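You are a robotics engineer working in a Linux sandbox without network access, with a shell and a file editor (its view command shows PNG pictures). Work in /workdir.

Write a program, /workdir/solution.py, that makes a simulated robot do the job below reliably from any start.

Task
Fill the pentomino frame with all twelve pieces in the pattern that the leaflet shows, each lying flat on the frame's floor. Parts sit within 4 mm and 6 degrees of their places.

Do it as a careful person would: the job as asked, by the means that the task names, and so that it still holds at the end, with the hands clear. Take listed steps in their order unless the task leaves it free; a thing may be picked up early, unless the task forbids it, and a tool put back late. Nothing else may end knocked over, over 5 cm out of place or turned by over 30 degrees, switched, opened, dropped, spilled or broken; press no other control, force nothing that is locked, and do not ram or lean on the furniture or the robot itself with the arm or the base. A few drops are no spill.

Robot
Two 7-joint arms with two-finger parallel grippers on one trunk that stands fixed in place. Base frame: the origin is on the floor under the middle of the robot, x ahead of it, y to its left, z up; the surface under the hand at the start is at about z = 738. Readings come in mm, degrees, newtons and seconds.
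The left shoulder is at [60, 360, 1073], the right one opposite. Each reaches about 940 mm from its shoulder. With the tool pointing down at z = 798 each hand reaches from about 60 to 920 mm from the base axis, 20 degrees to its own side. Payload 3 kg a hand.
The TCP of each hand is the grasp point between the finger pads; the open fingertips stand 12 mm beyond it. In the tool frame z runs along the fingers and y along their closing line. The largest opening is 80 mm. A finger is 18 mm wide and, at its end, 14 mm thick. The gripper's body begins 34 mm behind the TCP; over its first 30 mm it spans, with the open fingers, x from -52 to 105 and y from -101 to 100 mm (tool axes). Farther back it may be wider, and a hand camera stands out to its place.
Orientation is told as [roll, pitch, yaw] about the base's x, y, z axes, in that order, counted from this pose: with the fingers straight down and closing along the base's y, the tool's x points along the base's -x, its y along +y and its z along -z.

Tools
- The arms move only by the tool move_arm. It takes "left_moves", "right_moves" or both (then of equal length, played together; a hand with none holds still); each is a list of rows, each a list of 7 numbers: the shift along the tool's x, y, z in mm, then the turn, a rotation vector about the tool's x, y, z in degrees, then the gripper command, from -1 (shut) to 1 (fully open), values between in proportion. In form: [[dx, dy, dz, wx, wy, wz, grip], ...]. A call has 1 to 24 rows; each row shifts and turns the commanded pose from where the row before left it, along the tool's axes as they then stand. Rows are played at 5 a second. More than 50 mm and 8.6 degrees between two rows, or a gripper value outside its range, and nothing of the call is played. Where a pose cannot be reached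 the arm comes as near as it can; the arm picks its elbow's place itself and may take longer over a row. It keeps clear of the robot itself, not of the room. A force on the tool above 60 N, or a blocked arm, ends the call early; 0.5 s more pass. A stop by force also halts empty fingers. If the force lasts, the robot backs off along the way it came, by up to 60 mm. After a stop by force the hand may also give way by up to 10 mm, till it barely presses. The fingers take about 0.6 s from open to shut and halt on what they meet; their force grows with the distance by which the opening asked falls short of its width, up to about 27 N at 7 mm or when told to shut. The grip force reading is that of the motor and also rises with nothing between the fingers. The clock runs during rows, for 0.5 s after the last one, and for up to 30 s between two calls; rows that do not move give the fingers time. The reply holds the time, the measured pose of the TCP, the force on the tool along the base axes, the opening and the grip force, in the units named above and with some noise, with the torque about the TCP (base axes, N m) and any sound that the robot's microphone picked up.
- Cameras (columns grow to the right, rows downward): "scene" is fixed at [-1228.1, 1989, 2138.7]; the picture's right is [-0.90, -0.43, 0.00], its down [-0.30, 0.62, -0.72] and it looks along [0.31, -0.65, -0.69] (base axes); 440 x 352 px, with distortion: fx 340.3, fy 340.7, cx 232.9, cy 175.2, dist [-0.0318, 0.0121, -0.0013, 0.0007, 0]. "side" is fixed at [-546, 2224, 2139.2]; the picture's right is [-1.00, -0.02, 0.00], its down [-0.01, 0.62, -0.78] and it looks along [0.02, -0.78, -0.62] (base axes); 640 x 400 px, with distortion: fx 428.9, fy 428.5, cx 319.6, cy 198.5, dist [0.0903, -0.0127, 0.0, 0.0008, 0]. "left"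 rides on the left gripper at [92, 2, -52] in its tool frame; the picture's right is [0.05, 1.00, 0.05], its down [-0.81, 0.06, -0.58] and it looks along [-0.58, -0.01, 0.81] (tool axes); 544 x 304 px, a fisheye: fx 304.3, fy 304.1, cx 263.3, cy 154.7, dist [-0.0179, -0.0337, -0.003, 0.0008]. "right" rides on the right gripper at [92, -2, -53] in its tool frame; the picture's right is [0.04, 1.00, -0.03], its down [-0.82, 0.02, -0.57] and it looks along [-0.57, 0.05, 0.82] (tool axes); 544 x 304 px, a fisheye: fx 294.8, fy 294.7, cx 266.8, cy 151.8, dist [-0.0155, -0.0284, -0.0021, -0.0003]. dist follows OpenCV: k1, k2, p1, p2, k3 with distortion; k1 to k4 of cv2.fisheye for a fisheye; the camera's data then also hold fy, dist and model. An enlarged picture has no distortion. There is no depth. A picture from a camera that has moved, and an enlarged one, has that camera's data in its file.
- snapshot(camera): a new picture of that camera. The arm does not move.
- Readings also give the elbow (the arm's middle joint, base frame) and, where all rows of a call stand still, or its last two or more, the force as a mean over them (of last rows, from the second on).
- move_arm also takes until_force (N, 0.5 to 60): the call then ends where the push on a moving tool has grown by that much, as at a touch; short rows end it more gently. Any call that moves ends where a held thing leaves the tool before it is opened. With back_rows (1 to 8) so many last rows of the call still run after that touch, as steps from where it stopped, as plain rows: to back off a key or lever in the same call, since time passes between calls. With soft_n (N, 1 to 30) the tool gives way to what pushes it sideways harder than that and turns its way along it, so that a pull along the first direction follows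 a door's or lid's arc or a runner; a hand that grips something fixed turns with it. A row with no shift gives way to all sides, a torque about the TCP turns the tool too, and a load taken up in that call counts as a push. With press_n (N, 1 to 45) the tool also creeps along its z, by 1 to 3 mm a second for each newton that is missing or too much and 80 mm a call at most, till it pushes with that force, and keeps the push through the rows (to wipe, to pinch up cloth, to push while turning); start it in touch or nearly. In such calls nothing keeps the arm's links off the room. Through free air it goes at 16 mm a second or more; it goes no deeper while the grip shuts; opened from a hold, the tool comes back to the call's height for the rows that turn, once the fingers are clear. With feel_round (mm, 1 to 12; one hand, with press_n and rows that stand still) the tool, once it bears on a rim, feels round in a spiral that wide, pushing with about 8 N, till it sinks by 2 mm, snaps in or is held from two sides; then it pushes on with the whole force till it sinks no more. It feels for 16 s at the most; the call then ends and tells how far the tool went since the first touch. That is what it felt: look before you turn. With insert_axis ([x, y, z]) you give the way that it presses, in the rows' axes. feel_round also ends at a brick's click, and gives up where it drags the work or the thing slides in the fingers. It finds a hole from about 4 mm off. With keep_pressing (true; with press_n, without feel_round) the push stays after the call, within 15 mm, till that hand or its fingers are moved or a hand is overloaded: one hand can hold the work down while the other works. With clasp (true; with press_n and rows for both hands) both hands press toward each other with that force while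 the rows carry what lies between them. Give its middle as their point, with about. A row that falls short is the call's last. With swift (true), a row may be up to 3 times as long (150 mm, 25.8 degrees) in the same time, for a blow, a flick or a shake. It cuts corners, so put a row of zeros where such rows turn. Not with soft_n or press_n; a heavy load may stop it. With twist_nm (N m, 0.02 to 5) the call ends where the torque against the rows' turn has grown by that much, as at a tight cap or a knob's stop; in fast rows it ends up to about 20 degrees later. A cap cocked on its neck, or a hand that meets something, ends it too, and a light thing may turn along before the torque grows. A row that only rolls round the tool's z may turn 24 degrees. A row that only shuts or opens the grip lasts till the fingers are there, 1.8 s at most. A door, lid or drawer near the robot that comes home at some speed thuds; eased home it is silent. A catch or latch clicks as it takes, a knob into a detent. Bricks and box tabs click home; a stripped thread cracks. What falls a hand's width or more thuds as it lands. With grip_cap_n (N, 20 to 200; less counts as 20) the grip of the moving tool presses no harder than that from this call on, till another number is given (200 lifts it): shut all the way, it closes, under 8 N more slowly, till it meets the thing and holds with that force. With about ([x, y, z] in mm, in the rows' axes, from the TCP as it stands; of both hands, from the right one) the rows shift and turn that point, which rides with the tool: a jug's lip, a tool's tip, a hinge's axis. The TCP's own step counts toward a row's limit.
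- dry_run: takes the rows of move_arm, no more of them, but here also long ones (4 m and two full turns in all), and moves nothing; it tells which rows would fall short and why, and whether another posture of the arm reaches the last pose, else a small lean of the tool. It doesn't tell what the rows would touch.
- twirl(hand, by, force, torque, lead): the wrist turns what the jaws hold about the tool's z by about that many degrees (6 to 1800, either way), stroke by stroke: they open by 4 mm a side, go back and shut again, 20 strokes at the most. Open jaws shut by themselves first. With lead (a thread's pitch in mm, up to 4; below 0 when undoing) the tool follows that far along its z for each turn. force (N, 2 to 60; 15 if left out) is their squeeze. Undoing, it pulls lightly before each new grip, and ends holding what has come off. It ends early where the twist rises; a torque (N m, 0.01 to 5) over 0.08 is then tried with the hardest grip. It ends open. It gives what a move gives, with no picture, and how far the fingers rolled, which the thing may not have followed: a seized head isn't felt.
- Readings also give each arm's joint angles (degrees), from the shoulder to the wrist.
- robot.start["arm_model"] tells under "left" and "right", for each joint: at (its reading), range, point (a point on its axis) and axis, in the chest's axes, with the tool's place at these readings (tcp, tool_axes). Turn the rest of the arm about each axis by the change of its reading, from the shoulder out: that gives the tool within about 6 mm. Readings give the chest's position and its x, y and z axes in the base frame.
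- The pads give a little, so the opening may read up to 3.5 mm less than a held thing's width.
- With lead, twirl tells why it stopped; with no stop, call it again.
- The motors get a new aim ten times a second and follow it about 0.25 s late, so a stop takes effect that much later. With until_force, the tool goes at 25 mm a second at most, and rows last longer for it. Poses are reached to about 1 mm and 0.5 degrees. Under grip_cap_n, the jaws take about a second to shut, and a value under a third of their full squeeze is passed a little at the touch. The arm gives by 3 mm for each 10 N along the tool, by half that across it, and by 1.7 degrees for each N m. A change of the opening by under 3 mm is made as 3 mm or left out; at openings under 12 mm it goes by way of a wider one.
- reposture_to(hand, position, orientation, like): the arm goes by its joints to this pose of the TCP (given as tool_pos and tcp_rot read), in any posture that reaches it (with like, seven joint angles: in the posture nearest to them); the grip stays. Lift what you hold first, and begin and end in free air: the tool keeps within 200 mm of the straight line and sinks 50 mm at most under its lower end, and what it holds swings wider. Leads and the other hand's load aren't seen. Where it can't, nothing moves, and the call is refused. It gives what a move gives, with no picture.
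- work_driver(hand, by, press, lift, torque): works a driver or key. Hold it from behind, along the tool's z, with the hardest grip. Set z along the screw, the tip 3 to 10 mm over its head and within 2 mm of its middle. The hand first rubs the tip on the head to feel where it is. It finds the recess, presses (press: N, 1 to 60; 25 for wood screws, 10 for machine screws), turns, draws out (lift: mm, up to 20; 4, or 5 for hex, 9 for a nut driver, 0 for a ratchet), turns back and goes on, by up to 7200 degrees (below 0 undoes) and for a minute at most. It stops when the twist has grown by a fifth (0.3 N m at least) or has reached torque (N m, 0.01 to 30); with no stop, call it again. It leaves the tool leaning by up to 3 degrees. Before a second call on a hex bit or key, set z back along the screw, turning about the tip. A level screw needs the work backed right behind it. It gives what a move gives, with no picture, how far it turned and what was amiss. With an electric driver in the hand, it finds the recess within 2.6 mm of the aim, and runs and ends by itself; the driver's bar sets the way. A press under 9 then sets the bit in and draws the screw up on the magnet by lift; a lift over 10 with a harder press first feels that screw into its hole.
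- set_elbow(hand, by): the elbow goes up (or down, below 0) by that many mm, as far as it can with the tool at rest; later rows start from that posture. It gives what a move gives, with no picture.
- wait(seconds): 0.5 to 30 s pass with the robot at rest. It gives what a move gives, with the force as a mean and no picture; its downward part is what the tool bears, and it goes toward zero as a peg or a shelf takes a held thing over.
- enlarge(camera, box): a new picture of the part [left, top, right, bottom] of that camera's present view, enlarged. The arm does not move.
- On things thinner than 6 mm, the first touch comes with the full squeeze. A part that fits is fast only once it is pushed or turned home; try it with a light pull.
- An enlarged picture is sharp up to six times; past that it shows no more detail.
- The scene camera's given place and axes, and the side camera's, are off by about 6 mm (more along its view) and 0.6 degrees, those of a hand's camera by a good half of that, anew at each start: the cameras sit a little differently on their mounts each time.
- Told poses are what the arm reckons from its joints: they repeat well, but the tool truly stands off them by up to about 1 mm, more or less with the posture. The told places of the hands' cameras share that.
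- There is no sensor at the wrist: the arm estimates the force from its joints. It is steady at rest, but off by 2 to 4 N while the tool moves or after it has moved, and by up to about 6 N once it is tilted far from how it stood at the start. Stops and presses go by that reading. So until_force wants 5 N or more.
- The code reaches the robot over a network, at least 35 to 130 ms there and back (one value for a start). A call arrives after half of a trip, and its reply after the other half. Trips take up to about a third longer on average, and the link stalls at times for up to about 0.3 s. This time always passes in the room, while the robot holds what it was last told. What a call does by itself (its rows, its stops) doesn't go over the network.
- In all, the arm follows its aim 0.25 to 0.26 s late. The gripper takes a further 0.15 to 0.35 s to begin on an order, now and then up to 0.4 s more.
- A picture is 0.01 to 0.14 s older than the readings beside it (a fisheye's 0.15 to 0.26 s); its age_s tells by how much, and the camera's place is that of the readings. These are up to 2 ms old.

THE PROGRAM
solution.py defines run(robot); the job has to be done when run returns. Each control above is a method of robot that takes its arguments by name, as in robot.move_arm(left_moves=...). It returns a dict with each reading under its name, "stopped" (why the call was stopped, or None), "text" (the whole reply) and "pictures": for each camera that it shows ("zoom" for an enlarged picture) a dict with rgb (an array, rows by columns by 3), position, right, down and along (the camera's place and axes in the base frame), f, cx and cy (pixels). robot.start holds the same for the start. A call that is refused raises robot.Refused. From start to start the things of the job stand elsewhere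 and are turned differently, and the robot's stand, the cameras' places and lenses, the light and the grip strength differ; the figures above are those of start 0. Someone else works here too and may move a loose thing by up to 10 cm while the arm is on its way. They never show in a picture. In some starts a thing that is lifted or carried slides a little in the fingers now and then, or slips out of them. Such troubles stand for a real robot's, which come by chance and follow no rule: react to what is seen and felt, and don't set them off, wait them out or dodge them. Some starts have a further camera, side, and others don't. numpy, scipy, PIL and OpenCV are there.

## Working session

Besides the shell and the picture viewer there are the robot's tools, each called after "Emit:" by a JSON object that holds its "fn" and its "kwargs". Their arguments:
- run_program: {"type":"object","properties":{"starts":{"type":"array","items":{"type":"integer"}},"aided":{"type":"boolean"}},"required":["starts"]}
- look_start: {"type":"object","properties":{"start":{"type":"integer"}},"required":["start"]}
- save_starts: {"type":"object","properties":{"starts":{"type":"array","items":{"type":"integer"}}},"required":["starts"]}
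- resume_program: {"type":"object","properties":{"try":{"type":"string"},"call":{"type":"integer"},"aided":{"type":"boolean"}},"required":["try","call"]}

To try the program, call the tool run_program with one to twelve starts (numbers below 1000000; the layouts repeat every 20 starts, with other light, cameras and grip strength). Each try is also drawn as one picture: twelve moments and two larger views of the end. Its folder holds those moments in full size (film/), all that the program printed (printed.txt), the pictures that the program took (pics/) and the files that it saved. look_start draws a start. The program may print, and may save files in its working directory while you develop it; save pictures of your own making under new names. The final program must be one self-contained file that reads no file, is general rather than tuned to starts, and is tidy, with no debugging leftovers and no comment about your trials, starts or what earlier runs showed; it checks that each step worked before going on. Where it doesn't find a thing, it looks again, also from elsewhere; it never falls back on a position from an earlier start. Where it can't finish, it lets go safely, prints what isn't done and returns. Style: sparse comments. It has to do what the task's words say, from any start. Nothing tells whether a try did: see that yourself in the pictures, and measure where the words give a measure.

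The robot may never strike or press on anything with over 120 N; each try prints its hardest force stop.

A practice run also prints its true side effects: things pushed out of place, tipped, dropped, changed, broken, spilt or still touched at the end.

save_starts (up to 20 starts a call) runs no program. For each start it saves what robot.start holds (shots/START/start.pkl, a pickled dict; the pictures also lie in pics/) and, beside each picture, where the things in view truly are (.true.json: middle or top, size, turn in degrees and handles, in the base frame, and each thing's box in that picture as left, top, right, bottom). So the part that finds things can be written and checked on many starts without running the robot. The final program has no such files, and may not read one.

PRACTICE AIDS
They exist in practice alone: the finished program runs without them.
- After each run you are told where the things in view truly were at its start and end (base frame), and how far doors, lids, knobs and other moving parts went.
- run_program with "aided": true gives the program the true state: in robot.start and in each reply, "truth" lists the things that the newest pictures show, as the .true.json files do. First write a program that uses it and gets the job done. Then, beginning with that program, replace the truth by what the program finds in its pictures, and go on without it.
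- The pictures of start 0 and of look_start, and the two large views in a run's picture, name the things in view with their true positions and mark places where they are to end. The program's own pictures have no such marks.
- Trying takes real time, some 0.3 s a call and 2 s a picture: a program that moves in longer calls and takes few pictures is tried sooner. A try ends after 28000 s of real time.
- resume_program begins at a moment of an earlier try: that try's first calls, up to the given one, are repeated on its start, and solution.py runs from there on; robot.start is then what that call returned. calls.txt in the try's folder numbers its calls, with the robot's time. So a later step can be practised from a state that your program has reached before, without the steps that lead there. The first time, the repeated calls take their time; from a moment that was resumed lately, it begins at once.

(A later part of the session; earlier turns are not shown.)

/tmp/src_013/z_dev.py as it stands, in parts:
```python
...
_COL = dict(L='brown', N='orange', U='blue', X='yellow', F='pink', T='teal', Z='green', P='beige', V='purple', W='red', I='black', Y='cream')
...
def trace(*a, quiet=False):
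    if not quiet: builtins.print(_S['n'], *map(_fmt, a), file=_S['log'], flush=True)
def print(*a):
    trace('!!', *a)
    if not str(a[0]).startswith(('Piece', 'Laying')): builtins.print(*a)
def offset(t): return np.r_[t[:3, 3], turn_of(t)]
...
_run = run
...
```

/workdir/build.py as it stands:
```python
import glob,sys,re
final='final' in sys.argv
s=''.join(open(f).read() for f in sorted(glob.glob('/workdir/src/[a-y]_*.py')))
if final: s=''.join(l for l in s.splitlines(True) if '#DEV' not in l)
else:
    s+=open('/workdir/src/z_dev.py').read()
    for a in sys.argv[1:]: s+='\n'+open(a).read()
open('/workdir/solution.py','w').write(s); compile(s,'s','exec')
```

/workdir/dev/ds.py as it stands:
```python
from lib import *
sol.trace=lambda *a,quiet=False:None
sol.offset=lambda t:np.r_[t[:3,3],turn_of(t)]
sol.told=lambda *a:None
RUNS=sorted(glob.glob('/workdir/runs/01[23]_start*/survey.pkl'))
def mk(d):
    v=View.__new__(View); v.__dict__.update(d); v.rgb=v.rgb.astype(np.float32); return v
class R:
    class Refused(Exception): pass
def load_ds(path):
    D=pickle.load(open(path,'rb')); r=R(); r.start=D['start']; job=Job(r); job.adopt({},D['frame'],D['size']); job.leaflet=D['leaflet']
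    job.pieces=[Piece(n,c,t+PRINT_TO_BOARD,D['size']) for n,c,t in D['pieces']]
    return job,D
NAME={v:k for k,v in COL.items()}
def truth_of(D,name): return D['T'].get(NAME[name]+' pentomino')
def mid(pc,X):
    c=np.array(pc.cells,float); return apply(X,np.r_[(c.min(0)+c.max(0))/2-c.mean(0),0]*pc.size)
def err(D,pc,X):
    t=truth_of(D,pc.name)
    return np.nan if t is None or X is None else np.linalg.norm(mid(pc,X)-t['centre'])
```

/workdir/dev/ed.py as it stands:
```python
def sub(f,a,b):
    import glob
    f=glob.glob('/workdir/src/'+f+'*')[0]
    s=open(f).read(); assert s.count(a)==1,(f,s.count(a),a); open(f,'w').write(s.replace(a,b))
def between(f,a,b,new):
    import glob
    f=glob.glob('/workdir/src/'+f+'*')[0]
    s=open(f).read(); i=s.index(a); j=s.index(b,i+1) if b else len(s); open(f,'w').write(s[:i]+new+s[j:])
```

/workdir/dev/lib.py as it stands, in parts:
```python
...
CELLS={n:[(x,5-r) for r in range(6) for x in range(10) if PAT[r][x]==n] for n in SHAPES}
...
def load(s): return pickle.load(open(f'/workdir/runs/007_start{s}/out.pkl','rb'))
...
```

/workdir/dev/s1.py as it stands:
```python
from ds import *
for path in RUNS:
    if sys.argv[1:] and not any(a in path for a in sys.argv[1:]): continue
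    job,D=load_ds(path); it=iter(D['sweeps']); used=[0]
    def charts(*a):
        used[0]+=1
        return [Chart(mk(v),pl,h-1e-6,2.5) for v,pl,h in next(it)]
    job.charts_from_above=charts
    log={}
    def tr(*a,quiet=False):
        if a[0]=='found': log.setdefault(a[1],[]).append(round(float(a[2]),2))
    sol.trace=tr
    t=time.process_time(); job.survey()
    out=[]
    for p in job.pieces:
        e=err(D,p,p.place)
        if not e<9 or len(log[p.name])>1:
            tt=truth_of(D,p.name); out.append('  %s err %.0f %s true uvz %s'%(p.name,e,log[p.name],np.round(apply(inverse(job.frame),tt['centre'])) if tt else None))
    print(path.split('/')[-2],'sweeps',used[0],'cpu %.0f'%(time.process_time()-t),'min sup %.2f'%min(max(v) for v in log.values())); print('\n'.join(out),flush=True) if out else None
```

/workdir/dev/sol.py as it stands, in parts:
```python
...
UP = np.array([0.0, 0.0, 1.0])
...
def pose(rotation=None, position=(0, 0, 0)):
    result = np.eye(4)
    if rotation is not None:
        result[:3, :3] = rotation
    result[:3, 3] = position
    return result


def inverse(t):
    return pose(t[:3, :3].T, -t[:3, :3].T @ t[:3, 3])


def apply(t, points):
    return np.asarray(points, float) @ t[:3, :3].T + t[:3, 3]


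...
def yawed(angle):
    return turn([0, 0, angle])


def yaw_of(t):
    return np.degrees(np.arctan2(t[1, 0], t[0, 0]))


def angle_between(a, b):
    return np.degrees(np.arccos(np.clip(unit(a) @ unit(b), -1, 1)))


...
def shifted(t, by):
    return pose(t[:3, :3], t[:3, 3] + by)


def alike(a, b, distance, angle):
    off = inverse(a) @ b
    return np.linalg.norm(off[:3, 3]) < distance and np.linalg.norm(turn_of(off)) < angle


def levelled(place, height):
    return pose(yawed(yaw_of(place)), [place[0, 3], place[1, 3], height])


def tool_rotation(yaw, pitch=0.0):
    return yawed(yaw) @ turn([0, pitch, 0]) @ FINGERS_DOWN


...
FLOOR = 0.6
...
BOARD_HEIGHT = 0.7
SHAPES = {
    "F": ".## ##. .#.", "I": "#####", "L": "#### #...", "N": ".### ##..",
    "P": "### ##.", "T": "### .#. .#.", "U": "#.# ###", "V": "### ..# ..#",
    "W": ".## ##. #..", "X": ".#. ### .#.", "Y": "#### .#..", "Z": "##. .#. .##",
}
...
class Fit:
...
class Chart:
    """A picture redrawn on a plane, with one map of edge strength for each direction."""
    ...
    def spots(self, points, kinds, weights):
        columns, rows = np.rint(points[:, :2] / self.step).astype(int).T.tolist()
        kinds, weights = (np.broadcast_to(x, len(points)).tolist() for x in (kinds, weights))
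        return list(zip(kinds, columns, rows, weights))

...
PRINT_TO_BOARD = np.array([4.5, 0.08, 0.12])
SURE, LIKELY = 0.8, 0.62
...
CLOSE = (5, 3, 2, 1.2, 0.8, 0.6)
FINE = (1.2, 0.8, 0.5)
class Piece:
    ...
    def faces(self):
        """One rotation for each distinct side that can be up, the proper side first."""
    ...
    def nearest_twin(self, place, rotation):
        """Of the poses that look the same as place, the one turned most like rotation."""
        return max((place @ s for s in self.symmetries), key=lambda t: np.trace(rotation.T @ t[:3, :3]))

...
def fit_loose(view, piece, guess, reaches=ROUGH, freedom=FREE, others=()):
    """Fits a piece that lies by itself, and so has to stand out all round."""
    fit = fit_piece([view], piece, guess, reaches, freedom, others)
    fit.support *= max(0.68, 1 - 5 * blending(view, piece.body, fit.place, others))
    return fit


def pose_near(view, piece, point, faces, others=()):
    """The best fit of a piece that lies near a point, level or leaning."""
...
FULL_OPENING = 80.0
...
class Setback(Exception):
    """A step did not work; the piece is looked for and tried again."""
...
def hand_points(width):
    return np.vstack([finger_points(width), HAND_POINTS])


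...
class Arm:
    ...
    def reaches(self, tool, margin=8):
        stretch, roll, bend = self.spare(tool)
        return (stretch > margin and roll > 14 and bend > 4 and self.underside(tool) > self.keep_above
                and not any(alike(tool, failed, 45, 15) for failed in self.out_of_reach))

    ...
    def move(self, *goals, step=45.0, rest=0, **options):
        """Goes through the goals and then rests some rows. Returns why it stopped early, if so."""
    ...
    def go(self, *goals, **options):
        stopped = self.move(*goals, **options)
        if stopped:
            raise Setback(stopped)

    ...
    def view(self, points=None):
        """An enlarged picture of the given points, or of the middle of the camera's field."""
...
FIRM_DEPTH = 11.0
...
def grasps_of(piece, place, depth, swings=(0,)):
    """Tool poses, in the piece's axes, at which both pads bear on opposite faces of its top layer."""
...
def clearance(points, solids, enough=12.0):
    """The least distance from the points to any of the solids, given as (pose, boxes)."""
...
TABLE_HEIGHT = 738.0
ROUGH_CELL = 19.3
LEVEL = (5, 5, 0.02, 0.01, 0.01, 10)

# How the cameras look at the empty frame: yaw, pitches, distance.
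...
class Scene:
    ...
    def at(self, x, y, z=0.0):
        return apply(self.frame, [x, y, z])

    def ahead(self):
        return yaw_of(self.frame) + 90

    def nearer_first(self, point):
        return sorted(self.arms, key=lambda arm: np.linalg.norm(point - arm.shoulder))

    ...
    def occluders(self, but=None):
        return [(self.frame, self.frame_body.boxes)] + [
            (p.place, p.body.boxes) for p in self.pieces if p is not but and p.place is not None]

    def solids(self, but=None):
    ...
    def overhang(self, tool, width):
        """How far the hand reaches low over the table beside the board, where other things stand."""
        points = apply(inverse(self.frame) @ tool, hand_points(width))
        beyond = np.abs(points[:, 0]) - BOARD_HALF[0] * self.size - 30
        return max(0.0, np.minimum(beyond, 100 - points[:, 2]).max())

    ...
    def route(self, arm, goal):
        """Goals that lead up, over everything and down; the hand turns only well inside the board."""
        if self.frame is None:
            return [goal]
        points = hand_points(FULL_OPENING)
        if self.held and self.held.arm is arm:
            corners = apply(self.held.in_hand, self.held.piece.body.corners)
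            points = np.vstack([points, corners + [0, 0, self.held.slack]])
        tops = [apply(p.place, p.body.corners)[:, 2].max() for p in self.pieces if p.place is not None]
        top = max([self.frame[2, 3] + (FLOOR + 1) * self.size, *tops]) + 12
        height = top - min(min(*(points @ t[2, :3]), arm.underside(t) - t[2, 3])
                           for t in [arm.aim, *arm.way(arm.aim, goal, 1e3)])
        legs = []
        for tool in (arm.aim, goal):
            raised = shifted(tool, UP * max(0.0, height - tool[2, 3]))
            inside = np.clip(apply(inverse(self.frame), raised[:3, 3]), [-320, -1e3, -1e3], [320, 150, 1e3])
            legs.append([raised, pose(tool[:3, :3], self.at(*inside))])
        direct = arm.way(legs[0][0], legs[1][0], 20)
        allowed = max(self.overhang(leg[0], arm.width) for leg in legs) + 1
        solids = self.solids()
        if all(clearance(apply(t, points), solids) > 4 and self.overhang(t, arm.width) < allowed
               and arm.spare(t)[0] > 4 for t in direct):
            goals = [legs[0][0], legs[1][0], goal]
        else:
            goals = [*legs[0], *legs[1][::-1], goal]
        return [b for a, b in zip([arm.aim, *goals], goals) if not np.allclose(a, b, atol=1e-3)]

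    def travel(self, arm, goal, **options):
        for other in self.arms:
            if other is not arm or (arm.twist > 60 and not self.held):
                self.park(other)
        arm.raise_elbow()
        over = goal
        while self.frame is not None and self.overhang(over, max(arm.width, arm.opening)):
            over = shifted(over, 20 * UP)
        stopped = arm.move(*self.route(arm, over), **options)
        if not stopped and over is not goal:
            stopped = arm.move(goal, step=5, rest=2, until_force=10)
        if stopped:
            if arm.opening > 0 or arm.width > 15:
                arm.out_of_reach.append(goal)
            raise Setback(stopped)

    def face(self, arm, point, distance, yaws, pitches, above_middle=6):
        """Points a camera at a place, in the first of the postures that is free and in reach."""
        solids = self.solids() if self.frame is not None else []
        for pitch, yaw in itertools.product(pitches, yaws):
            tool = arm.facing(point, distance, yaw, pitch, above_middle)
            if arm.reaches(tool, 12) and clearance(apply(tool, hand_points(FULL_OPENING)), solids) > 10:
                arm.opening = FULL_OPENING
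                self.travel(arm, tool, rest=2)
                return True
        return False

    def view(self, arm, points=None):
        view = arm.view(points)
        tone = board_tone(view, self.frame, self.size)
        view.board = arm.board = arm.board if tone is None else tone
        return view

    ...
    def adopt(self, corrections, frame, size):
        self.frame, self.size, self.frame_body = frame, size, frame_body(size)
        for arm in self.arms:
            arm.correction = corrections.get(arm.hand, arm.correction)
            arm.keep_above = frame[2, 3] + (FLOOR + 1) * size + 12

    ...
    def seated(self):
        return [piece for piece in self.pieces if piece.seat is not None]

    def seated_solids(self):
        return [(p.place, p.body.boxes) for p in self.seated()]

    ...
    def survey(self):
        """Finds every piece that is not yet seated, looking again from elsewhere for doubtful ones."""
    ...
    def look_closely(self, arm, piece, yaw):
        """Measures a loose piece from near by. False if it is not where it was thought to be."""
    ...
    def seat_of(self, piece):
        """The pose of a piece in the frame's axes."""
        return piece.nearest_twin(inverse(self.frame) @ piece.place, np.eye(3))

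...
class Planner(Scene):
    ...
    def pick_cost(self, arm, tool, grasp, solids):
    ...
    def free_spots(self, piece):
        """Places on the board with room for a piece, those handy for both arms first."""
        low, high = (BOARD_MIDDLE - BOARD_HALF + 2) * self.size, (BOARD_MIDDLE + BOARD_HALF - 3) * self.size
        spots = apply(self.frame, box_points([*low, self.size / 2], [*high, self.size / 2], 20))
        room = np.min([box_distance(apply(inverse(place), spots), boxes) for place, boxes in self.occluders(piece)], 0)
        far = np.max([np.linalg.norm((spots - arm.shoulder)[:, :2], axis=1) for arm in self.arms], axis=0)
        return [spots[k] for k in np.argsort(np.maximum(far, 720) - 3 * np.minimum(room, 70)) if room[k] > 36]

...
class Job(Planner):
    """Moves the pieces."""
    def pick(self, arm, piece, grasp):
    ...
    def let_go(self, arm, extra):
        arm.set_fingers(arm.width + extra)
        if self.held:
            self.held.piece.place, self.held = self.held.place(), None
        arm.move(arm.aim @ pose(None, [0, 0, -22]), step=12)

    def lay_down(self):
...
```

View /workdir/dev/o.png

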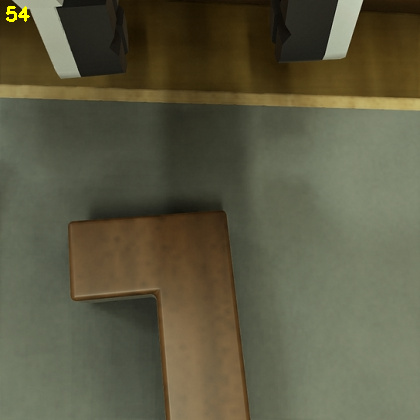

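```bash
cd /workdir/dev && python3 - <<'EOF'
from ed import *
between('i_scene','    def resting','    def charts_from_above','''    def hovering(self, piece, place):
        """How far a piece at this pose would be from touching anything; below 0 it would be sunk in."""
        return clearance(apply(place, piece.sketch.points), self.solids(piece))

    def resting(self, view, piece, fit):
        """Prefers a pose flat on the board, the table or the frame's floor, and marks impossible poses down."""
        place = piece.nearest_twin(fit.place, yawed(yaw_of(fit.place)))
        sight, others = place[:3, 3] - view.eye, self.occluders(piece)
        near, amiss = np.linalg.norm(sight) < 300, abs(self.hovering(piece, place))
        tilt = angle_between(place[:3, 2], UP)
        for level in (0, -BOARD_HEIGHT, FLOOR):
            height = self.frame[2, 3] + (level + 0.5) * self.size
            slide = (height - place[2, 3]) / sight[2]
            if abs(slide) < 0.045 and tilt < 45:
                guess = levelled(shifted(place, slide * sight), height)
                flat = fit_loose(view, piece, guess, CLOSE[1:], (5, 5, 0.15, 0.01, 0.01, 10), others)
                low = apply(flat.place, piece.centres) + (4 - 0.5 * self.size) * UP
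                allowance = 0.2 if amiss > 1.2 and tilt < 8 else 0.04
                if flat.support > fit.support - allowance and abs(clearance(low, self.solids(piece)) - 4) < 1.5:
                    return Fit(flat.place, max(flat.support, fit.support))
        if near:
            return Fit(place, fit.support * (0.8 if self.hovering(piece, place) < -6 else 1))
        # From afar the distance is unsure, so the piece is moved along the line of sight till it rests.
        along = (shifted(place, slide * sight) for slide in np.arange(-0.07, 0.04, 0.003))
        return Fit(next((p for p in along if self.hovering(piece, p) < 0.5), place), fit.support)

''')
between('i_scene','        fit = fit_loose(view, piece, piece.place, CLOSE, others=others)','        trace("close"','''
        def fitted(guess):
            return self.resting(view, piece, fit_loose(view, piece, guess, CLOSE, others=others))

        fit = fitted(piece.place)
        for sides, top in itertools.product((1, 6), (0.5, 1.1, -0.1)):
            if fit.support < SURE:
                again = pose_near(view, piece, point + UP * top * self.size, piece.faces()[:sides], others)
                fit = max(fit, fitted(again.place), key=by_support)
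''')
EOF
cat > s8.py <<'EOF'
from ds import *
st=pickle.load(open(RUNS[0],'rb'))['start']; print([load_ds(p)[1]['T']['orange t-shirt']['top_z']-round(load_ds(p)[1]['frame'][2,3]) for p in RUNS])
for o in pickle.load(open('close.pkl','rb')):
    if not(o['sup']<.88 or o['blend']>.005 or 0<o['tilt']): continue
    r=R(); r.start=st; job=Job(r); job.adopt({},o['frame'],o['size']); pc=Piece(o['name'],CELLS[o['name']],o['tone']+PRINT_TO_BOARD,o['size']); job.pieces=[pc]
    c=o['centre'] if o['tilt']<60 else [682,233,771]
    pc.place=pose(yawed(o['yaw']),c); pc.place=shifted(pc.place,c-mid(pc,pc.place))
    job.face=lambda *a,**k:True; job.view=lambda *a:mk(o['view']); S=[]
    sol.trace=lambda *a,**k:S.append(a[3])
    job.look_closely(job.arms[0],pc,0)
    print(o['run'],o['k'],o['name'],o['sup'],o['tilt'],'-> %.2f tilt %.1f hover %.1f'%(S[0],angle_between(pc.place[:3,2],UP),job.hovering(pc,pc.place)))
EOF
cat > s9.py <<'EOF'
from ds import *
from multiprocessing import Pool
def one(path):
    out=[]; N=0
    for D in pickle.load(open(path,'rb')):
        r=R(); r.start=D['start']; job=Job(r); job.adopt({},D['frame'],D['size']); job.leaflet=D['leaflet']
        allp=[Piece(n,c,t+PRINT_TO_BOARD,D['size']) for n,c,t in D['pieces']]
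        for p,(pl,se) in zip(allp,D['state']): p.place,p.seat=pl,se
        job.pieces=[p for p in allp if p.seat is not None]; close=dict(D['close'])
        for pc in job.pieces:
            if pc.name not in close and D['n']==12 and pc.name not in 'FZ': continue
            keep=pc.place,pc.seat; pc.seat=None; it=iter(D['sweeps']+[[]]); S=[]
            job.charts_from_above=lambda *a:[Chart(mk(v),pl,h-1e-6,2.5,job.seated_solids()) for v,pl,h in next(it)]
            sol.trace=lambda *a,**k:S.append(round(float(a[2] if a[0]=='found' else a[3]),2))
            job.survey(); e=lambda:np.nan if pc.place is None else np.linalg.norm(pc.place[:3,3]-keep[0][:3,3])
            e1,e2=e(),0; s1=list(S); S.clear(); N+=1
            if pc.name in close:
                if not e1<10: pc.place=shifted(keep[0],[2,1,1])
                job.face=lambda *a,**k:True; job.view=lambda *a:mk(close[pc.name]); job.look_closely(job.arms[0],pc,0); e2=e()
            if not e1<8 or s1[-1]<.7 or e2>1.5 or (S and S[0]<.72): out.append('%s n=%d %s survey %s err %.0f close %s err %.1f'%(path[-15:-11],D['n'],pc.name,s1,e1,S,e2))
            pc.place,pc.seat=keep
    return out,N
if __name__=='__main__':
    with Pool(2) as P:
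        tot=0
        for out,N in P.imap(one,[p for p in sorted(glob.glob('/workdir/runs/013_*/seated.pkl')) if not sys.argv[1:] or any(a in p for a in sys.argv[1:])]):
            tot+=N; [print(l,flush=True) for l in out]
        print(tot)
EOF
export OMP_NUM_THREADS=1 OPENBLAS_NUM_THREADS=1; python3 s8.py; time timeout 520 python3 s9.py
```

```text
[120.0, 122.0, 114.0, 122.0, 119.0, 122.0, 124.0, 118.0, 122.0, 117.0, 118.0, 123.0]
1002 50 L 0.85 3.0 -> 0.83 tilt 0.0 hover -0.0
1002 231 F 0.95 18.0 -> 0.95 tilt 18.0 hover -0.3
1002 516 I 0.74 0.0 -> 0.75 tilt 0.0 hover -0.0
3003 49 L 0.78 0.0 -> 0.78 tilt 0.0 hover -0.3
3003 354 V 0.95 1.0 -> 0.95 tilt 0.9 hover 1.0
3003 427 I 0.89 6.0 -> 0.84 tilt 0.0 hover 0.0
3006 50 L 0.77 97.0 -> 0.74 tilt 0.0 hover -0.1
3006 389 W 0.98 17.0 -> 0.98 tilt 17.1 hover -0.9
3007 47 L 0.9 27.0 -> 0.90 tilt 26.9 hover -1.2
3007 332 V 0.87 0.0 -> 0.89 tilt 0.0 hover -0.0
3007 360 W 0.93 13.0 -> 0.93 tilt 13.4 hover 0.3
3007 421 Y 0.93 15.0 -> 0.93 tilt 15.1 hover 0.4
3009 372 P 0.99 43.0 -> 0.99 tilt 43.5 hover -1.6
3010 127 U 0.93 17.0 -> 0.92 tilt 17.0 hover -1.1
3014 125 U 0.97 18.0 -> 0.97 tilt 17.9 hover -0.7
3014 433 I 0.76 0.0 -> 0.75 tilt 0.0 hover -0.1
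3016 371 W 0.97 15.0 -> 0.97 tilt 14.9 hover -0.6
3019 73 L 0.93 11.0 -> 0.93 tilt 11.5 hover -0.5
3019 149 U 0.92 25.0 -> 0.92 tilt 24.8 hover -0.3
3019 425 I 0.93 2.0 -> 0.93 tilt 0.0 hover -0.0
3019 442 I 0.75 4.0 -> 0.77 tilt 0.0 hover -0.0
3019 460 I 0.85 0.0 -> 0.85 tilt 0.0 hover -0.1
1002 n=12 L survey [0.9] err 30 close [0.97] err 2.3
1002 n=12 P survey [0.99] err 18 close [0.97] err 1.6
3003 n=1 L survey [0.89] err 24 close [0.91] err 0.3
3003 n=6 X survey [1.0] err 18 close [0.98] err 0.4
3003 n=6 F survey [1.0] err 22 close [0.95] err 0.4
3006 n=6 L survey [0.93] err 24 close [0.89] err 4.6
3006 n=6 U survey [1.0] err 19 close [] err 0.0
3006 n=6 F survey [0.99] err 22 close [0.94] err 0.7
3006 n=12 Z survey [1.0] err 17 close [] err 0.0
3007 n=6 N survey [0.96] err 18 close [] err 0.0
3007 n=6 F survey [0.99] err 20 close [0.96] err 0.6
3007 n=12 P survey [0.99] err 1 close [0.86] err 1.8
3007 n=12 W survey [0.92] err 20 close [0.98] err 0.8
3007 n=12 I survey [0.96] err 1 close [0.92] err 1.5
3008 n=6 L survey [0.98] err 3 close [0.86] err 3.7
3008 n=6 N survey [0.96] err 20 close [] err 0.0
3008 n=6 U survey [0.91] err 19 close [] err 0.0
3008 n=6 F survey [0.93] err 17 close [0.99] err 0.3
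3008 n=12 Z survey [0.99] err 18 close [] err 0.0
3008 n=12 P survey [0.94] err 17 close [0.93] err 0.7
3008 n=12 I survey [0.9] err 27 close [0.88] err 10.5
3009 n=12 L survey [0.97] err 21 close [0.81] err 7.6
3009 n=12 W survey [0.99] err 15 close [0.97] err 0.1
3010 n=1 L survey [0.9] err 21 close [0.93] err 0.8
3010 n=6 L survey [0.96] err 31 close [0.83] err 7.4
3010 n=6 F survey [0.96] err 13 close [0.96] err 0.6
3010 n=12 Z survey [0.93] err 26 close [] err 0.0
3010 n=12 W survey [0.95] err 15 close [0.99] err 0.4
3010 n=12 I survey [0.95] err 26 close [0.86] err 0.1
3010 n=12 Y survey [1.0] err 1 close [0.71] err 0.2
3014 n=12 L survey [0.9] err 23 close [0.96] err 0.5
3014 n=12 F survey [0.99] err 20 close [] err 0.0
3014 n=12 P survey [0.99] err 21 close [0.98] err 0.9
3016 n=6 X survey [1.0] err 24 close [0.99] err 0.4
3016 n=12 L survey [0.9] err 28 close [0.81] err 3.9
3016 n=12 Z survey [1.0] err 16 close [] err 0.0
3016 n=12 W survey [0.93] err 11 close [0.99] err 0.5
3016 n=12 I survey [0.96] err 1 close [0.97] err 1.9
3016 n=12 Y survey [0.97] err 18 close [0.99] err 0.4
3019 n=6 L survey [0.97] err 28 close [0.95] err 0.9
3019 n=6 F survey [0.99] err 24 close [0.96] err 0.1
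3019 n=12 L survey [0.96] err 27 close [0.8] err 12.4
3019 n=12 F survey [0.98] err 18 close [] err 0.0
3019 n=12 Z survey [0.94] err 21 close [] err 0.0
3019 n=12 I survey [0.93] err 25 close [0.94] err 0.3
140
real	2m9.739s
user	4m11.031s
sys	0m1.297s
```

```bash
cd /workdir/dev && python3 - <<'EOF'
from ed import *
sub('i_scene','''        points = apply(inverse(self.frame) @ tool, hand_points(width))
        beyond''','''        if self.frame is None:
            return 0.0
        points = apply(inverse(self.frame) @ tool, hand_points(width))
        beyond''')
sub('i_scene','100 - points[:, 2]','CLUTTER_HEIGHT - points[:, 2]')
sub('i_scene','ROUGH_CELL = 19.3\n','ROUGH_CELL = 19.3\nCLUTTER_HEIGHT = 140.0\n')
sub('i_scene','while self.frame is not None and self.overhang','while self.overhang')
sub('i_scene','''            if arm.reaches(tool, 12) and clearance(apply(tool, hand_points(FULL_OPENING)), solids) > 10:''','''            if (arm.reaches(tool, 12) and not self.overhang(tool, FULL_OPENING)
                    and clearance(apply(tool, hand_points(FULL_OPENING)), solids) > 10):''')
sub('i_scene','''        along = (shifted(place, slide * sight) for slide in np.arange(-0.07, 0.04, 0.003))
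        return Fit(next((p for p in along if self.hovering(piece, p) < 0.5), place), fit.support)''','''        along = (shifted(place, slide * sight) for slide in sorted(np.arange(-0.09, 0.06, 0.003), key=abs))
        return Fit(next((p for p in along if -1.5 < self.hovering(piece, p) < 0.5), place), fit.support)''')
sub('i_scene','''        fit = fitted(piece.place)
''','''        fit, home = fitted(piece.place), self.frame @ piece.home
        if alike(self.seat_of(piece), piece.home, 40, 40):
            fit = max(fit, fitted(home), key=by_support)
''')
EOF
cat > s10.py <<'EOF'
from ds import *
ims=[]
for run,n,name in (('3019',12,'L'),('3008',12,'I'),('3010',6,'L'),('3003',6,'X')):
    D=[d for d in pickle.load(open(f'/workdir/runs/013_start{run}/seated.pkl','rb')) if d['n']==n][0]
    r=R(); r.start=D['start']; job=Job(r); job.adopt({},D['frame'],D['size']); job.leaflet=D['leaflet']
    allp=[Piece(n,c,t+PRINT_TO_BOARD,D['size']) for n,c,t in D['pieces']]
    for p,(pl,se) in zip(allp,D['state']): p.place,p.seat=pl,se
    job.pieces=[p for p in allp if p.seat is not None]; pc=[p for p in allp if p.name==name][0]; keep=pc.place; pc.seat=None; it=iter(D['sweeps']+[[]])
    job.charts_from_above=lambda *a:[Chart(mk(v),pl,h-1e-6,2.5,job.seated_solids()) for v,pl,h in next(it)]
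    plain=job.resting
    def resting(view,piece,fit):
        out=plain(view,piece,fit); print('  in %.2f n %.0f'%(fit.support,fit.count),sol.offset(inverse(keep)@piece.nearest_twin(fit.place,keep[:3,:3])).round(1),'out %.2f'%out.support,sol.offset(inverse(keep)@piece.nearest_twin(out.place,keep[:3,:3])).round(1)); return out
    job.resting=resting; print(run,name); job.survey()
    v=mk(dict(D['close'])[name]); job.face=lambda *a,**k:True; job.view=lambda *a:v; print(' close'); job.look_closely(job.arms[0],pc,0)
EOF
python3 s10.py
```

```text
3019 L
  in 0.88 n 10 [ -5.2   5.1 -10.5   7.4   7.6  -1.2] out 0.88 [ 0.7 -1.7  5.6  7.4  7.6 -1.2]
  in 0.96 n 48 [ 0.8  3.6 -0.9 13.4  0.9  1.4] out 0.96 [-6.3 -0.9 12.9 13.4  0.9  1.4]
 close
  in 0.79 n 59 [ -4.9  -0.3   8.8  12.3 -11.6  -6.2] out 0.79 [ -4.9  -0.3   8.8  12.3 -11.6  -6.2]
  in 0.96 n 43 [ 1.4 -1.1  1.5  0.4 -0.4 -0. ] out 0.96 [ 0.7 -0.1  0.   0.   0.   0.3]
3008 I
  in 0.78 n 50 [ 1.1 -1.7  4.1 -1.4 -1.1  0.2] out 0.78 [ 1.2 -0.3  0.  -0.   0.   0.6]
  in 0.90 n 32 [ 3.   2.1 -5.5 24.2  2.9 13.9] out 0.90 [ 3.   2.1 -5.5 24.2  2.9 13.9]
 close
  in 0.26 n 41 [ 3.4 -9.1 -0.7 23.1 17.  12.5] out 0.21 [ 3.4 -9.1 -0.7 23.1 17.  12.5]
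  in 0.54 n 58 [ 1.8 -8.8 14.1 -7.7  4.   1.6] out 0.54 [ 1.8 -8.8 14.1 -7.7  4.   1.6]
  in 0.53 n 58 [ 2.  -7.7 14.7 -7.   3.8  1.4] out 0.53 [ 2.  -7.7 14.7 -7.   3.8  1.4]
  in 0.89 n 86 [  0.3  -0.   10.9 -12.2   9.2   1.9] out 0.89 [  0.3  -0.   10.9 -12.2   9.2   1.9]
3010 L
  in 0.77 n 47 [0.4 0.7 1.3 7.1 6.6 0.9] out 0.79 [1.2 1.5 0.  0.  0.  1.4]
  in 0.96 n 78 [ 1.4  1.   7.3 23.  -2.4  0.4] out 0.96 [ 1.3  0.2  9.7 23.  -2.4  0.4]
 close
  in 0.76 n 48 [ 0.8 -0.6  9.4 24.8 -0.   0.3] out 0.76 [ 0.8 -0.6  9.4 24.8 -0.   0.3]
  in 0.93 n 54 [ 1.5 -2.5  3.5 -0.7 -0.2  0.1] out 0.95 [-0.7  0.1 -0.1  0.  -0.   0.2]
3003 X
  in 1.00 n 36 [  3.8   2.7 -12.9   7.4  -7.9   0.2] out 1.00 [ 0.9  1.1  8.1  7.4 -7.9  0.2]
 close
  in 0.50 n 46 [-0.1  5.5 -2.6 21.   2.1  0.8] out 0.62 [-0.1  5.4  0.  -0.  -0.  -0.2]
  in 0.98 n 68 [-0.1  0.3  0.1  0.3 -0.1 -0.1] out 0.98 [-0.1  0.3  0.   0.  -0.  -0.1]
```

```bash
cd /workdir/dev && python3 - <<'EOF'
from ed import *
sub('i_scene','''        fit, home = fitted(piece.place), self.frame @ piece.home
        if alike(self.seat_of(piece), piece.home, 40, 40):
            fit = max(fit, fitted(home), key=by_support)
''','''        fit = fitted(piece.place)
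        if alike(self.seat_of(piece), piece.home, 40, 45):
            at_home = (fit_loose(view, piece, self.frame @ piece.home, r, LEVEL, others) for r in (FINE, CLOSE[1:]))
            fit = max(fit, *at_home, key=by_support)
''')
EOF
sed -i 's/if not e1<8 or s1/if not e1<25 or s1/; s/e2>1.5/e2>2/; s/if not e1<10: pc.place/if not e1<40: pc.place/' s9.py; export OMP_NUM_THREADS=1 OPENBLAS_NUM_THREADS=1; timeout 400 python3 s9.py; python3 s1.py
```

```text
1002 n=12 L survey [0.9] err 29 close [0.9] err 1.1
3006 n=6 L survey [0.93] err 26 close [0.98] err 0.7
3006 n=6 F survey [0.99] err 25 close [0.94] err 0.7
3009 n=12 L survey [0.97] err 30 close [0.95] err 0.4
3010 n=12 Y survey [1.0] err 1 close [0.71] err 0.2
3014 n=12 L survey [0.9] err 27 close [0.96] err 0.5
3019 n=12 I survey [0.93] err 25 close [0.94] err 0.3
140
012_start2000 sweeps 1 cpu 4 min sup 0.94
012_start2001 sweeps 1 cpu 3 min sup 0.88
012_start2002 sweeps 4 cpu 17 min sup 0.89
  F err 5 [0.79, 0.79, 0.79, 0.79, 0.92] true uvz [414.  46.   6.]
  W err 12 [0.99] true uvz [ 203. -111.   -3.]
  Y err 10 [0.96] true uvz [277.   6.  10.]
012_start2003 sweeps 1 cpu 4 min sup 0.91
012_start2006 sweeps 1 cpu 3 min sup 0.92
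  X err 11 [0.93] true uvz [205.  54.  10.]
  W err 10 [0.99] true uvz [ 219. -119.    4.]
012_start2007 sweeps 1 cpu 4 min sup 0.89
012_start2008 sweeps 1 cpu 5 min sup 0.83
012_start2009 sweeps 1 cpu 5 min sup 0.87
  Y err 10 [0.87] true uvz [-194.   84.    9.]
012_start2010 sweeps 1 cpu 3 min sup 0.90
012_start2014 sweeps 1 cpu 5 min sup 0.87
  F err 11 [0.87] true uvz [349. 115.   9.]
012_start2016 sweeps 1 cpu 5 min sup 0.82
012_start2019 sweeps 1 cpu 4 min sup 0.89
  X err 11 [0.9] true uvz [371. 136.   9.]
```

```bash
cd /workdir && cat > dev/probe_spoil.py <<'EOF'
def _test(robot):
    rng = np.random.default_rng(int(abs(robot.start['left_tool_pos'][0]) * 10))
    todo = set(rng.choice(list(SHAPES), 4, replace=False)); plain = Job.advance
    def advance(job, piece, homeward):
        if piece.name not in todo: return plain(job, piece, homeward)
        todo.discard(piece.name); piece.tries -= 1
        arm = job.nearer_first(piece.place[:3, 3])[0]
        if not job.look_closely(arm, piece, job.ahead()): raise Setback('spoil: not seen')
        solids = job.solids(piece); swings = [(-44, 44), (-32, 32), (0,)] if rng.random() < .7 else [(0,)]
        for sw in swings:
            G = sorted(((job.pick_cost(arm, piece.place @ g.on_piece, g, solids), k, g) for k, g in enumerate(grasps_of(piece, piece.place, FIRM_DEPTH, sw))))
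            if G and np.isfinite(G[0][0]): break
        else: return
        job.pick(arm, piece, G[0][2]); hold = job.held
        pitch = min((-52, 52), key=lambda p: (tool_rotation(0, p) @ hold.in_hand[:3, :3])[2, 2] * np.sign(hold.place()[2, 2])) if sw != (0,) else rng.uniform(-30, 30)
        over = rng.random() < .45 or sw == (0,); spots = job.free_spots(piece)
        pts = np.vstack([hand_points(hold.width + 14), apply(hold.in_hand, piece.sketch.points)])
        for _ in range(3000):
            spot = job.at(rng.uniform(-100, 100), rng.uniform(-60, 60)) if over else spots[rng.integers(len(spots))]
            r = tool_rotation(rng.uniform(-180, 180), pitch); tool = pose(r, [*(spot - r @ hold.in_hand[:3, 3])[:2], job.frame[2, 3] + 130])
            if not arm.reaches(tool, 15): continue
            while clearance(apply(tool, pts), solids) > 8: tool = shifted(tool, -3 * UP)
            if arm.reaches(tool, 15) and not job.overhang(tool, 80): break
        else: return job.lay_down()
        job.travel(arm, shifted(tool, 20 * UP)); arm.go(tool, step=8)
        trace('SPOIL', piece.name, 'over frame' if over else 'board', told(job, piece, hold.place()))
        job.let_go(arm, 12); piece.place = None; job.stale = True
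        arm.move(shifted(arm.aim, 60 * UP))
    Job.advance = advance
    _run(robot)
_told = told
def told(job, pc, X):
    T = [t for c in job.arms[0].robot.calls[-40:] for t in c[2].get('truth', []) if t['name'] == _COL[pc.name] + ' pentomino']
    return '%s | true %s' % (_told(job, pc, X), '(%.0f %.0f %.0f) %s %s' % (*T[-1]['centre'], T[-1].get('yaw'), T[-1].get('tilt')) if T else '?')
EOF
python3 build.py dev/probe_spoil.py
```

```text
(no output)
```

Emit:
{"fn": "run_program", "kwargs": {"starts": [4000,4001,4004,4005,4011,4012], "aided": true}}

```text
start 4000: the program ran to its end; ended at 930 s after 628 calls; force stops 0; side effects: none; picture: runs/014_start4000/film.png
truly, at the start (base frame, mm): blue pentomino middle [711.0, 38.0, 761.0], turned -130.0 degrees; yellow pentomino middle [754.0, -307.0, 761.0], turned 47.0 degrees; green pentomino middle [570.0, -213.0, 761.0], turned -164.0 degrees; red pentomino middle [580.0, -363.0, 758.0], turned 27.0 degrees; cream pentomino middle [556.0, 451.0, 761.0], turned -30.0 degrees; purple pentomino middle [688.0, -126.0, 761.0], turned 52.0 degrees; black pentomino middle [752.0, 171.0, 761.0], turned -128.0 degrees; pink pentomino middle [793.0, -107.0, 761.0], turned 95.0 degrees; orange pentomino middle [472.0, 310.0, 761.0], turned -104.0 degrees; teal pentomino middle [670.0, 221.0, 761.0], turned 87.0 degrees; brown pentomino middle [786.0, 247.0, 761.0], turned 121.0 degrees; beige pentomino middle [542.0, 332.0, 761.0], turned -33.0 degrees; pentomino frame middle [591.0, 54.0, 762.0], turned -84.0 degrees; pentomino board middle [662.0, 62.0, 749.0], turned -84.0 degrees; orange t-shirt middle [579.0, 594.0, 786.0], its own corners (two of the hem, then the upper outer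 ends) [[522.0, 565.0, 744.0], [572.0, 607.0, 743.0], [680.0, 596.0, 743.0], [611.0, 542.0, 743.0]], the middle of its top edge [617.0, 586.0, 798.0], 15% lying open; t-shirt box middle [586.0, 602.0, 767.0], turned -174.0 degrees
truly, at the end (base frame, mm): blue pentomino middle [555.0, 129.0, 773.0], turned -84.0 degrees; yellow pentomino middle [558.0, 101.0, 773.0], turned 6.0 degrees; green pentomino middle [562.0, 64.0, 773.0], turned 96.0 degrees; red pentomino middle [566.0, 26.0, 773.0], turned -85.0 degrees; cream pentomino middle [560.0, -6.0, 773.0], turned -84.0 degrees; purple pentomino middle [587.0, 6.0, 773.0], turned -84.0 degrees; black pentomino middle [610.0, -29.0, 773.0], turned -84.0 degrees; pink pentomino middle [597.0, 86.0, 773.0], turned -84.0 degrees; orange pentomino middle [605.0, 115.0, 773.0], turned -84.0 degrees; teal pentomino middle [621.0, 48.0, 773.0], turned -84.0 degrees; brown pentomino middle [624.0, 116.0, 773.0], turned -84.0 degrees; beige pentomino middle [634.0, 12.0, 773.0], turned -84.0 degrees
All twelve pieces are in place.

start 4001: the program ran to its end; ended at 898 s after 601 calls; force stops 0; side effects: none; picture: runs/014_start4001/film.png
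truly, at the start (base frame, mm): blue pentomino middle [747.0, -340.0, 767.0], turned -27.0 degrees; yellow pentomino middle [639.0, 99.0, 767.0], turned -161.0 degrees; green pentomino middle [757.0, 107.0, 767.0], turned -43.0 degrees; red pentomino middle [568.0, -307.0, 767.0], turned -127.0 degrees; cream pentomino middle [653.0, -446.0, 767.0], turned 6.0 degrees; purple pentomino middle [825.0, -117.0, 767.0], turned -86.0 degrees; black pentomino middle [775.0, 0.0, 767.0], turned 2.0 degrees; pink pentomino middle [844.0, -416.0, 767.0], turned -105.0 degrees; orange pentomino middle [462.0, 149.0, 753.0], turned -119.0 degrees; teal pentomino middle [833.0, -300.0, 767.0], turned -173.0 degrees; brown pentomino middle [552.0, 92.0, 767.0], turned 91.0 degrees; beige pentomino middle [631.0, 229.0, 767.0], turned 75.0 degrees; pentomino frame middle [622.0, -125.0, 768.0], turned -82.0 degrees; pentomino board middle [693.0, -115.0, 755.0], turned -82.0 degrees
truly, at the end (base frame, mm): blue pentomino middle [583.0, -52.0, 778.0], turned -82.0 degrees; yellow pentomino middle [587.0, -80.0, 778.0], turned -82.0 degrees; green pentomino middle [592.0, -118.0, 778.0], turned -82.0 degrees; red pentomino middle [598.0, -155.0, 778.0], turned -82.0 degrees; cream pentomino middle [592.0, -185.0, 778.0], turned -82.0 degrees; purple pentomino middle [620.0, -173.0, 778.0], turned -82.0 degrees; black pentomino middle [643.0, -209.0, 778.0], turned -82.0 degrees; pink pentomino middle [628.0, -94.0, 778.0], turned -83.0 degrees; orange pentomino middle [634.0, -65.0, 778.0], turned -83.0 degrees; teal pentomino middle [652.0, -130.0, 778.0], turned -82.0 degrees; brown pentomino middle [653.0, -62.0, 778.0], turned -82.0 degrees; beige pentomino middle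 [667.0, -166.0, 778.0], turned -83.0 degrees
All twelve pieces are in place.

start 4004: the program ran to its end; ended at 978 s after 660 calls; force stops 0; side effects: none; picture: runs/014_start4004/film.png
truly, at the start (base frame, mm): blue pentomino middle [562.0, 204.0, 745.0], turned -83.0 degrees; yellow pentomino middle [668.0, -372.0, 758.0], turned 162.0 degrees; green pentomino middle [857.0, -35.0, 758.0], turned 37.0 degrees; red pentomino middle [602.0, -439.0, 758.0], turned 164.0 degrees; cream pentomino middle [498.0, -459.0, 754.0], turned 13.0 degrees; purple pentomino middle [750.0, -464.0, 758.0], turned 23.0 degrees; black pentomino middle [781.0, -142.0, 758.0], turned 65.0 degrees; pink pentomino middle [792.0, -394.0, 758.0], turned -132.0 degrees; orange pentomino middle [803.0, 188.0, 758.0], turned 154.0 degrees; teal pentomino middle [781.0, 23.0, 758.0], turned -162.0 degrees; brown pentomino middle [553.0, 66.0, 751.0], turned -133.0 degrees; beige pentomino middle [811.0, -302.0, 758.0], turned -51.0 degrees; pentomino frame middle [644.0, -152.0, 759.0], turned -97.0 degrees; orange t-shirt middle [750.0, 378.0, 784.0], its own corners (two of the hem, then the upper outer ends) [[688.0, 361.0, 742.0], [746.0, 391.0, 741.0], [848.0, 357.0, 741.0], [770.0, 319.0, 741.0]], the middle of its top edge [784.0, 363.0, 797.0], 15% lying open; t-shirt box middle [759.0, 383.0, 767.0], turned 173.0 degrees; pentomino board middle [714.0, -160.0, 747.0], turned -97.0 degrees
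truly, at the end (base frame, mm): blue pentomino middle [625.0, -72.0, 770.0], turned -97.0 degrees; yellow pentomino middle [622.0, -100.0, 770.0], turned -97.0 degrees; green pentomino middle [618.0, -137.0, 770.0], turned 83.0 degrees; red pentomino middle [613.0, -175.0, 770.0], turned -95.0 degrees; cream pentomino middle [600.0, -202.0, 770.0], turned -97.0 degrees; purple pentomino middle [630.0, -197.0, 770.0], turned -97.0 degrees; black pentomino middle [644.0, -236.0, 770.0], turned 83.0 degrees; pink pentomino middle [658.0, -123.0, 770.0], turned -97.0 degrees; orange pentomino middle [671.0, -97.0, 770.0], turned -97.0 degrees; teal pentomino middle [672.0, -164.0, 770.0], turned 83.0 degrees; brown pentomino middle [689.0, -99.0, 770.0], turned -97.0 degrees; beige pentomino middle [676.0, -203.0, 770.0], turned -97.0 degrees
All twelve pieces are in place.

start 4005: the program ran to its end; ended at 4241 s after 2051 calls; force stops 0; side effects: none; picture: runs/014_start4005/film.png
truly, at the start (base frame, mm): blue pentomino middle [517.0, 69.0, 754.0], turned -112.0 degrees; yellow pentomino middle [766.0, -243.0, 760.0], turned 118.0 degrees; green pentomino middle [822.0, 160.0, 760.0], turned 49.0 degrees; red pentomino middle [565.0, -202.0, 760.0], turned 120.0 degrees; cream pentomino middle [482.0, -300.0, 755.0], turned -33.0 degrees; purple pentomino middle [730.0, 159.0, 760.0], turned 97.0 degrees; black pentomino middle [775.0, 17.0, 760.0], turned -83.0 degrees; pink pentomino middle [719.0, -386.0, 760.0], turned 175.0 degrees; orange pentomino middle [578.0, 390.0, 760.0], turned 167.0 degrees; teal pentomino middle [657.0, -188.0, 760.0], turned 65.0 degrees; brown pentomino middle [603.0, 212.0, 760.0], turned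 -40.0 degrees; beige pentomino middle [751.0, -127.0, 760.0], turned -134.0 degrees; pentomino frame middle [628.0, -1.0, 761.0], turned -96.0 degrees; pentomino board middle [699.0, -9.0, 749.0], turned -96.0 degrees
truly, at the end (base frame, mm): blue pentomino middle [607.0, 76.0, 772.0], turned -97.0 degrees; yellow pentomino middle [605.0, 49.0, 772.0], turned -96.0 degrees; green pentomino middle [601.0, 11.0, 772.0], turned 84.0 degrees; red pentomino middle [597.0, -26.0, 772.0], turned -96.0 degrees; cream pentomino middle [585.0, -53.0, 772.0], turned -96.0 degrees; purple pentomino middle [614.0, -48.0, 772.0], turned -96.0 degrees; black pentomino middle [629.0, -87.0, 772.0], turned -96.0 degrees; pink pentomino middle [641.0, 26.0, 772.0], turned -96.0 degrees; orange pentomino middle [653.0, 53.0, 772.0], turned -97.0 degrees; teal pentomino middle [656.0, -14.0, 772.0], turned 84.0 degrees; brown pentomino middle [654.0, 259.0, 789.0], turned -7.0 degrees; beige pentomino middle [661.0, -53.0, 772.0], turned -96.0 degrees
Not done: pieces L are not in their places.

start 4011: the program ran to its end; ended at 1771 s after 977 calls; force stops 0; side effects: none; picture: runs/014_start4011/film.png
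truly, at the start (base frame, mm): blue pentomino middle [847.0, -54.0, 768.0], turned -177.0 degrees; yellow pentomino middle [838.0, -176.0, 768.0], turned -164.0 degrees; green pentomino middle [850.0, 107.0, 768.0], turned 52.0 degrees; red pentomino middle [778.0, 274.0, 768.0], turned 97.0 degrees; cream pentomino middle [509.0, -359.0, 762.0], turned 176.0 degrees; purple pentomino middle [730.0, -470.0, 768.0], turned 63.0 degrees; black pentomino middle [766.0, -70.0, 768.0], turned -17.0 degrees; pink pentomino middle [659.0, -284.0, 768.0], turned 94.0 degrees; orange pentomino middle [601.0, -460.0, 768.0], turned -43.0 degrees; teal pentomino middle [747.0, 68.0, 768.0], turned 105.0 degrees; brown pentomino middle [714.0, 192.0, 768.0], turned -88.0 degrees; beige pentomino middle [594.0, 122.0, 768.0], turned -23.0 degrees; pentomino frame middle [650.0, -91.0, 769.0], turned -94.0 degrees; pentomino board middle [722.0, -96.0, 756.0], turned -94.0 degrees; orange t-shirt middle [731.0, 443.0, 794.0], its own corners (two of the hem, then the upper outer ends) [[669.0, 424.0, 751.0], [726.0, 457.0, 750.0], [830.0, 428.0, 750.0], [746.0, 388.0, 750.0]], the middle of its top edge [768.0, 425.0, 804.0], 15% lying open; t-shirt box middle [740.0, 449.0, 776.0], turned 176.0 degrees
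truly, at the end (base frame, mm): blue pentomino middle [627.0, -10.0, 780.0], turned -94.0 degrees; yellow pentomino middle [625.0, -38.0, 780.0], turned -4.0 degrees; green pentomino middle [623.0, -77.0, 780.0], turned 86.0 degrees; red pentomino middle [620.0, -115.0, 780.0], turned -94.0 degrees; cream pentomino middle [608.0, -146.0, 780.0], turned -94.0 degrees; purple pentomino middle [638.0, -138.0, 780.0], turned -94.0 degrees; black pentomino middle [654.0, -178.0, 780.0], turned -94.0 degrees; pink pentomino middle [663.0, -61.0, 780.0], turned -95.0 degrees; orange pentomino middle [675.0, -33.0, 780.0], turned -95.0 degrees; teal pentomino middle [679.0, -102.0, 780.0], turned -94.0 degrees; brown pentomino middle [694.0, -35.0, 780.0], turned -94.0 degrees; beige pentomino middle [686.0, -141.0, 780.0], turned -94.0 degrees
All twelve pieces are in place.

start 4012: the program ran to its end; ended at 1571 s after 893 calls; force stops 0; side effects: none; picture: runs/014_start4012/film.png
truly, at the start (base frame, mm): blue pentomino middle [552.0, 57.0, 747.0], turned -162.0 degrees; yellow pentomino middle [880.0, 114.0, 754.0], turned -161.0 degrees; green pentomino middle [852.0, -221.0, 754.0], turned 23.0 degrees; red pentomino middle [649.0, 82.0, 754.0], turned 55.0 degrees; cream pentomino middle [528.0, -339.0, 746.0], turned -106.0 degrees; purple pentomino middle [721.0, 125.0, 754.0], turned 83.0 degrees; black pentomino middle [816.0, -74.0, 754.0], turned -179.0 degrees; pink pentomino middle [727.0, -438.0, 754.0], turned -155.0 degrees; orange pentomino middle [629.0, -322.0, 754.0], turned 178.0 degrees; teal pentomino middle [843.0, -349.0, 754.0], turned 39.0 degrees; brown pentomino middle [548.0, 213.0, 740.0], turned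 -76.0 degrees; beige pentomino middle [787.0, -187.0, 754.0], turned -170.0 degrees; orange t-shirt middle [739.0, 431.0, 779.0], its own corners (two of the hem, then the upper outer ends) [[677.0, 410.0, 736.0], [734.0, 444.0, 736.0], [838.0, 415.0, 735.0], [755.0, 372.0, 735.0]], the middle of its top edge [772.0, 416.0, 791.0], 15% lying open; pentomino frame middle [660.0, -104.0, 755.0], turned -94.0 degrees
truly, at the end (base frame, mm): blue pentomino middle [636.0, -24.0, 765.0], turned -93.0 degrees; yellow pentomino middle [634.0, -53.0, 765.0], turned -93.0 degrees; green pentomino middle [632.0, -92.0, 765.0], turned 86.0 degrees; red pentomino middle [629.0, -130.0, 765.0], turned 176.0 degrees; cream pentomino middle [617.0, -160.0, 765.0], turned -94.0 degrees; purple pentomino middle [647.0, -152.0, 765.0], turned -94.0 degrees; black pentomino middle [664.0, -193.0, 765.0], turned -93.0 degrees; pink pentomino middle [672.0, -75.0, 765.0], turned -94.0 degrees; orange pentomino middle [684.0, -46.0, 765.0], turned -94.0 degrees; teal pentomino middle [689.0, -116.0, 765.0], turned -94.0 degrees; brown pentomino middle [703.0, -48.0, 765.0], turned -94.0 degrees; beige pentomino middle [696.0, -155.0, 765.0], turned -94.0 degrees
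All twelve pieces are in place.
```

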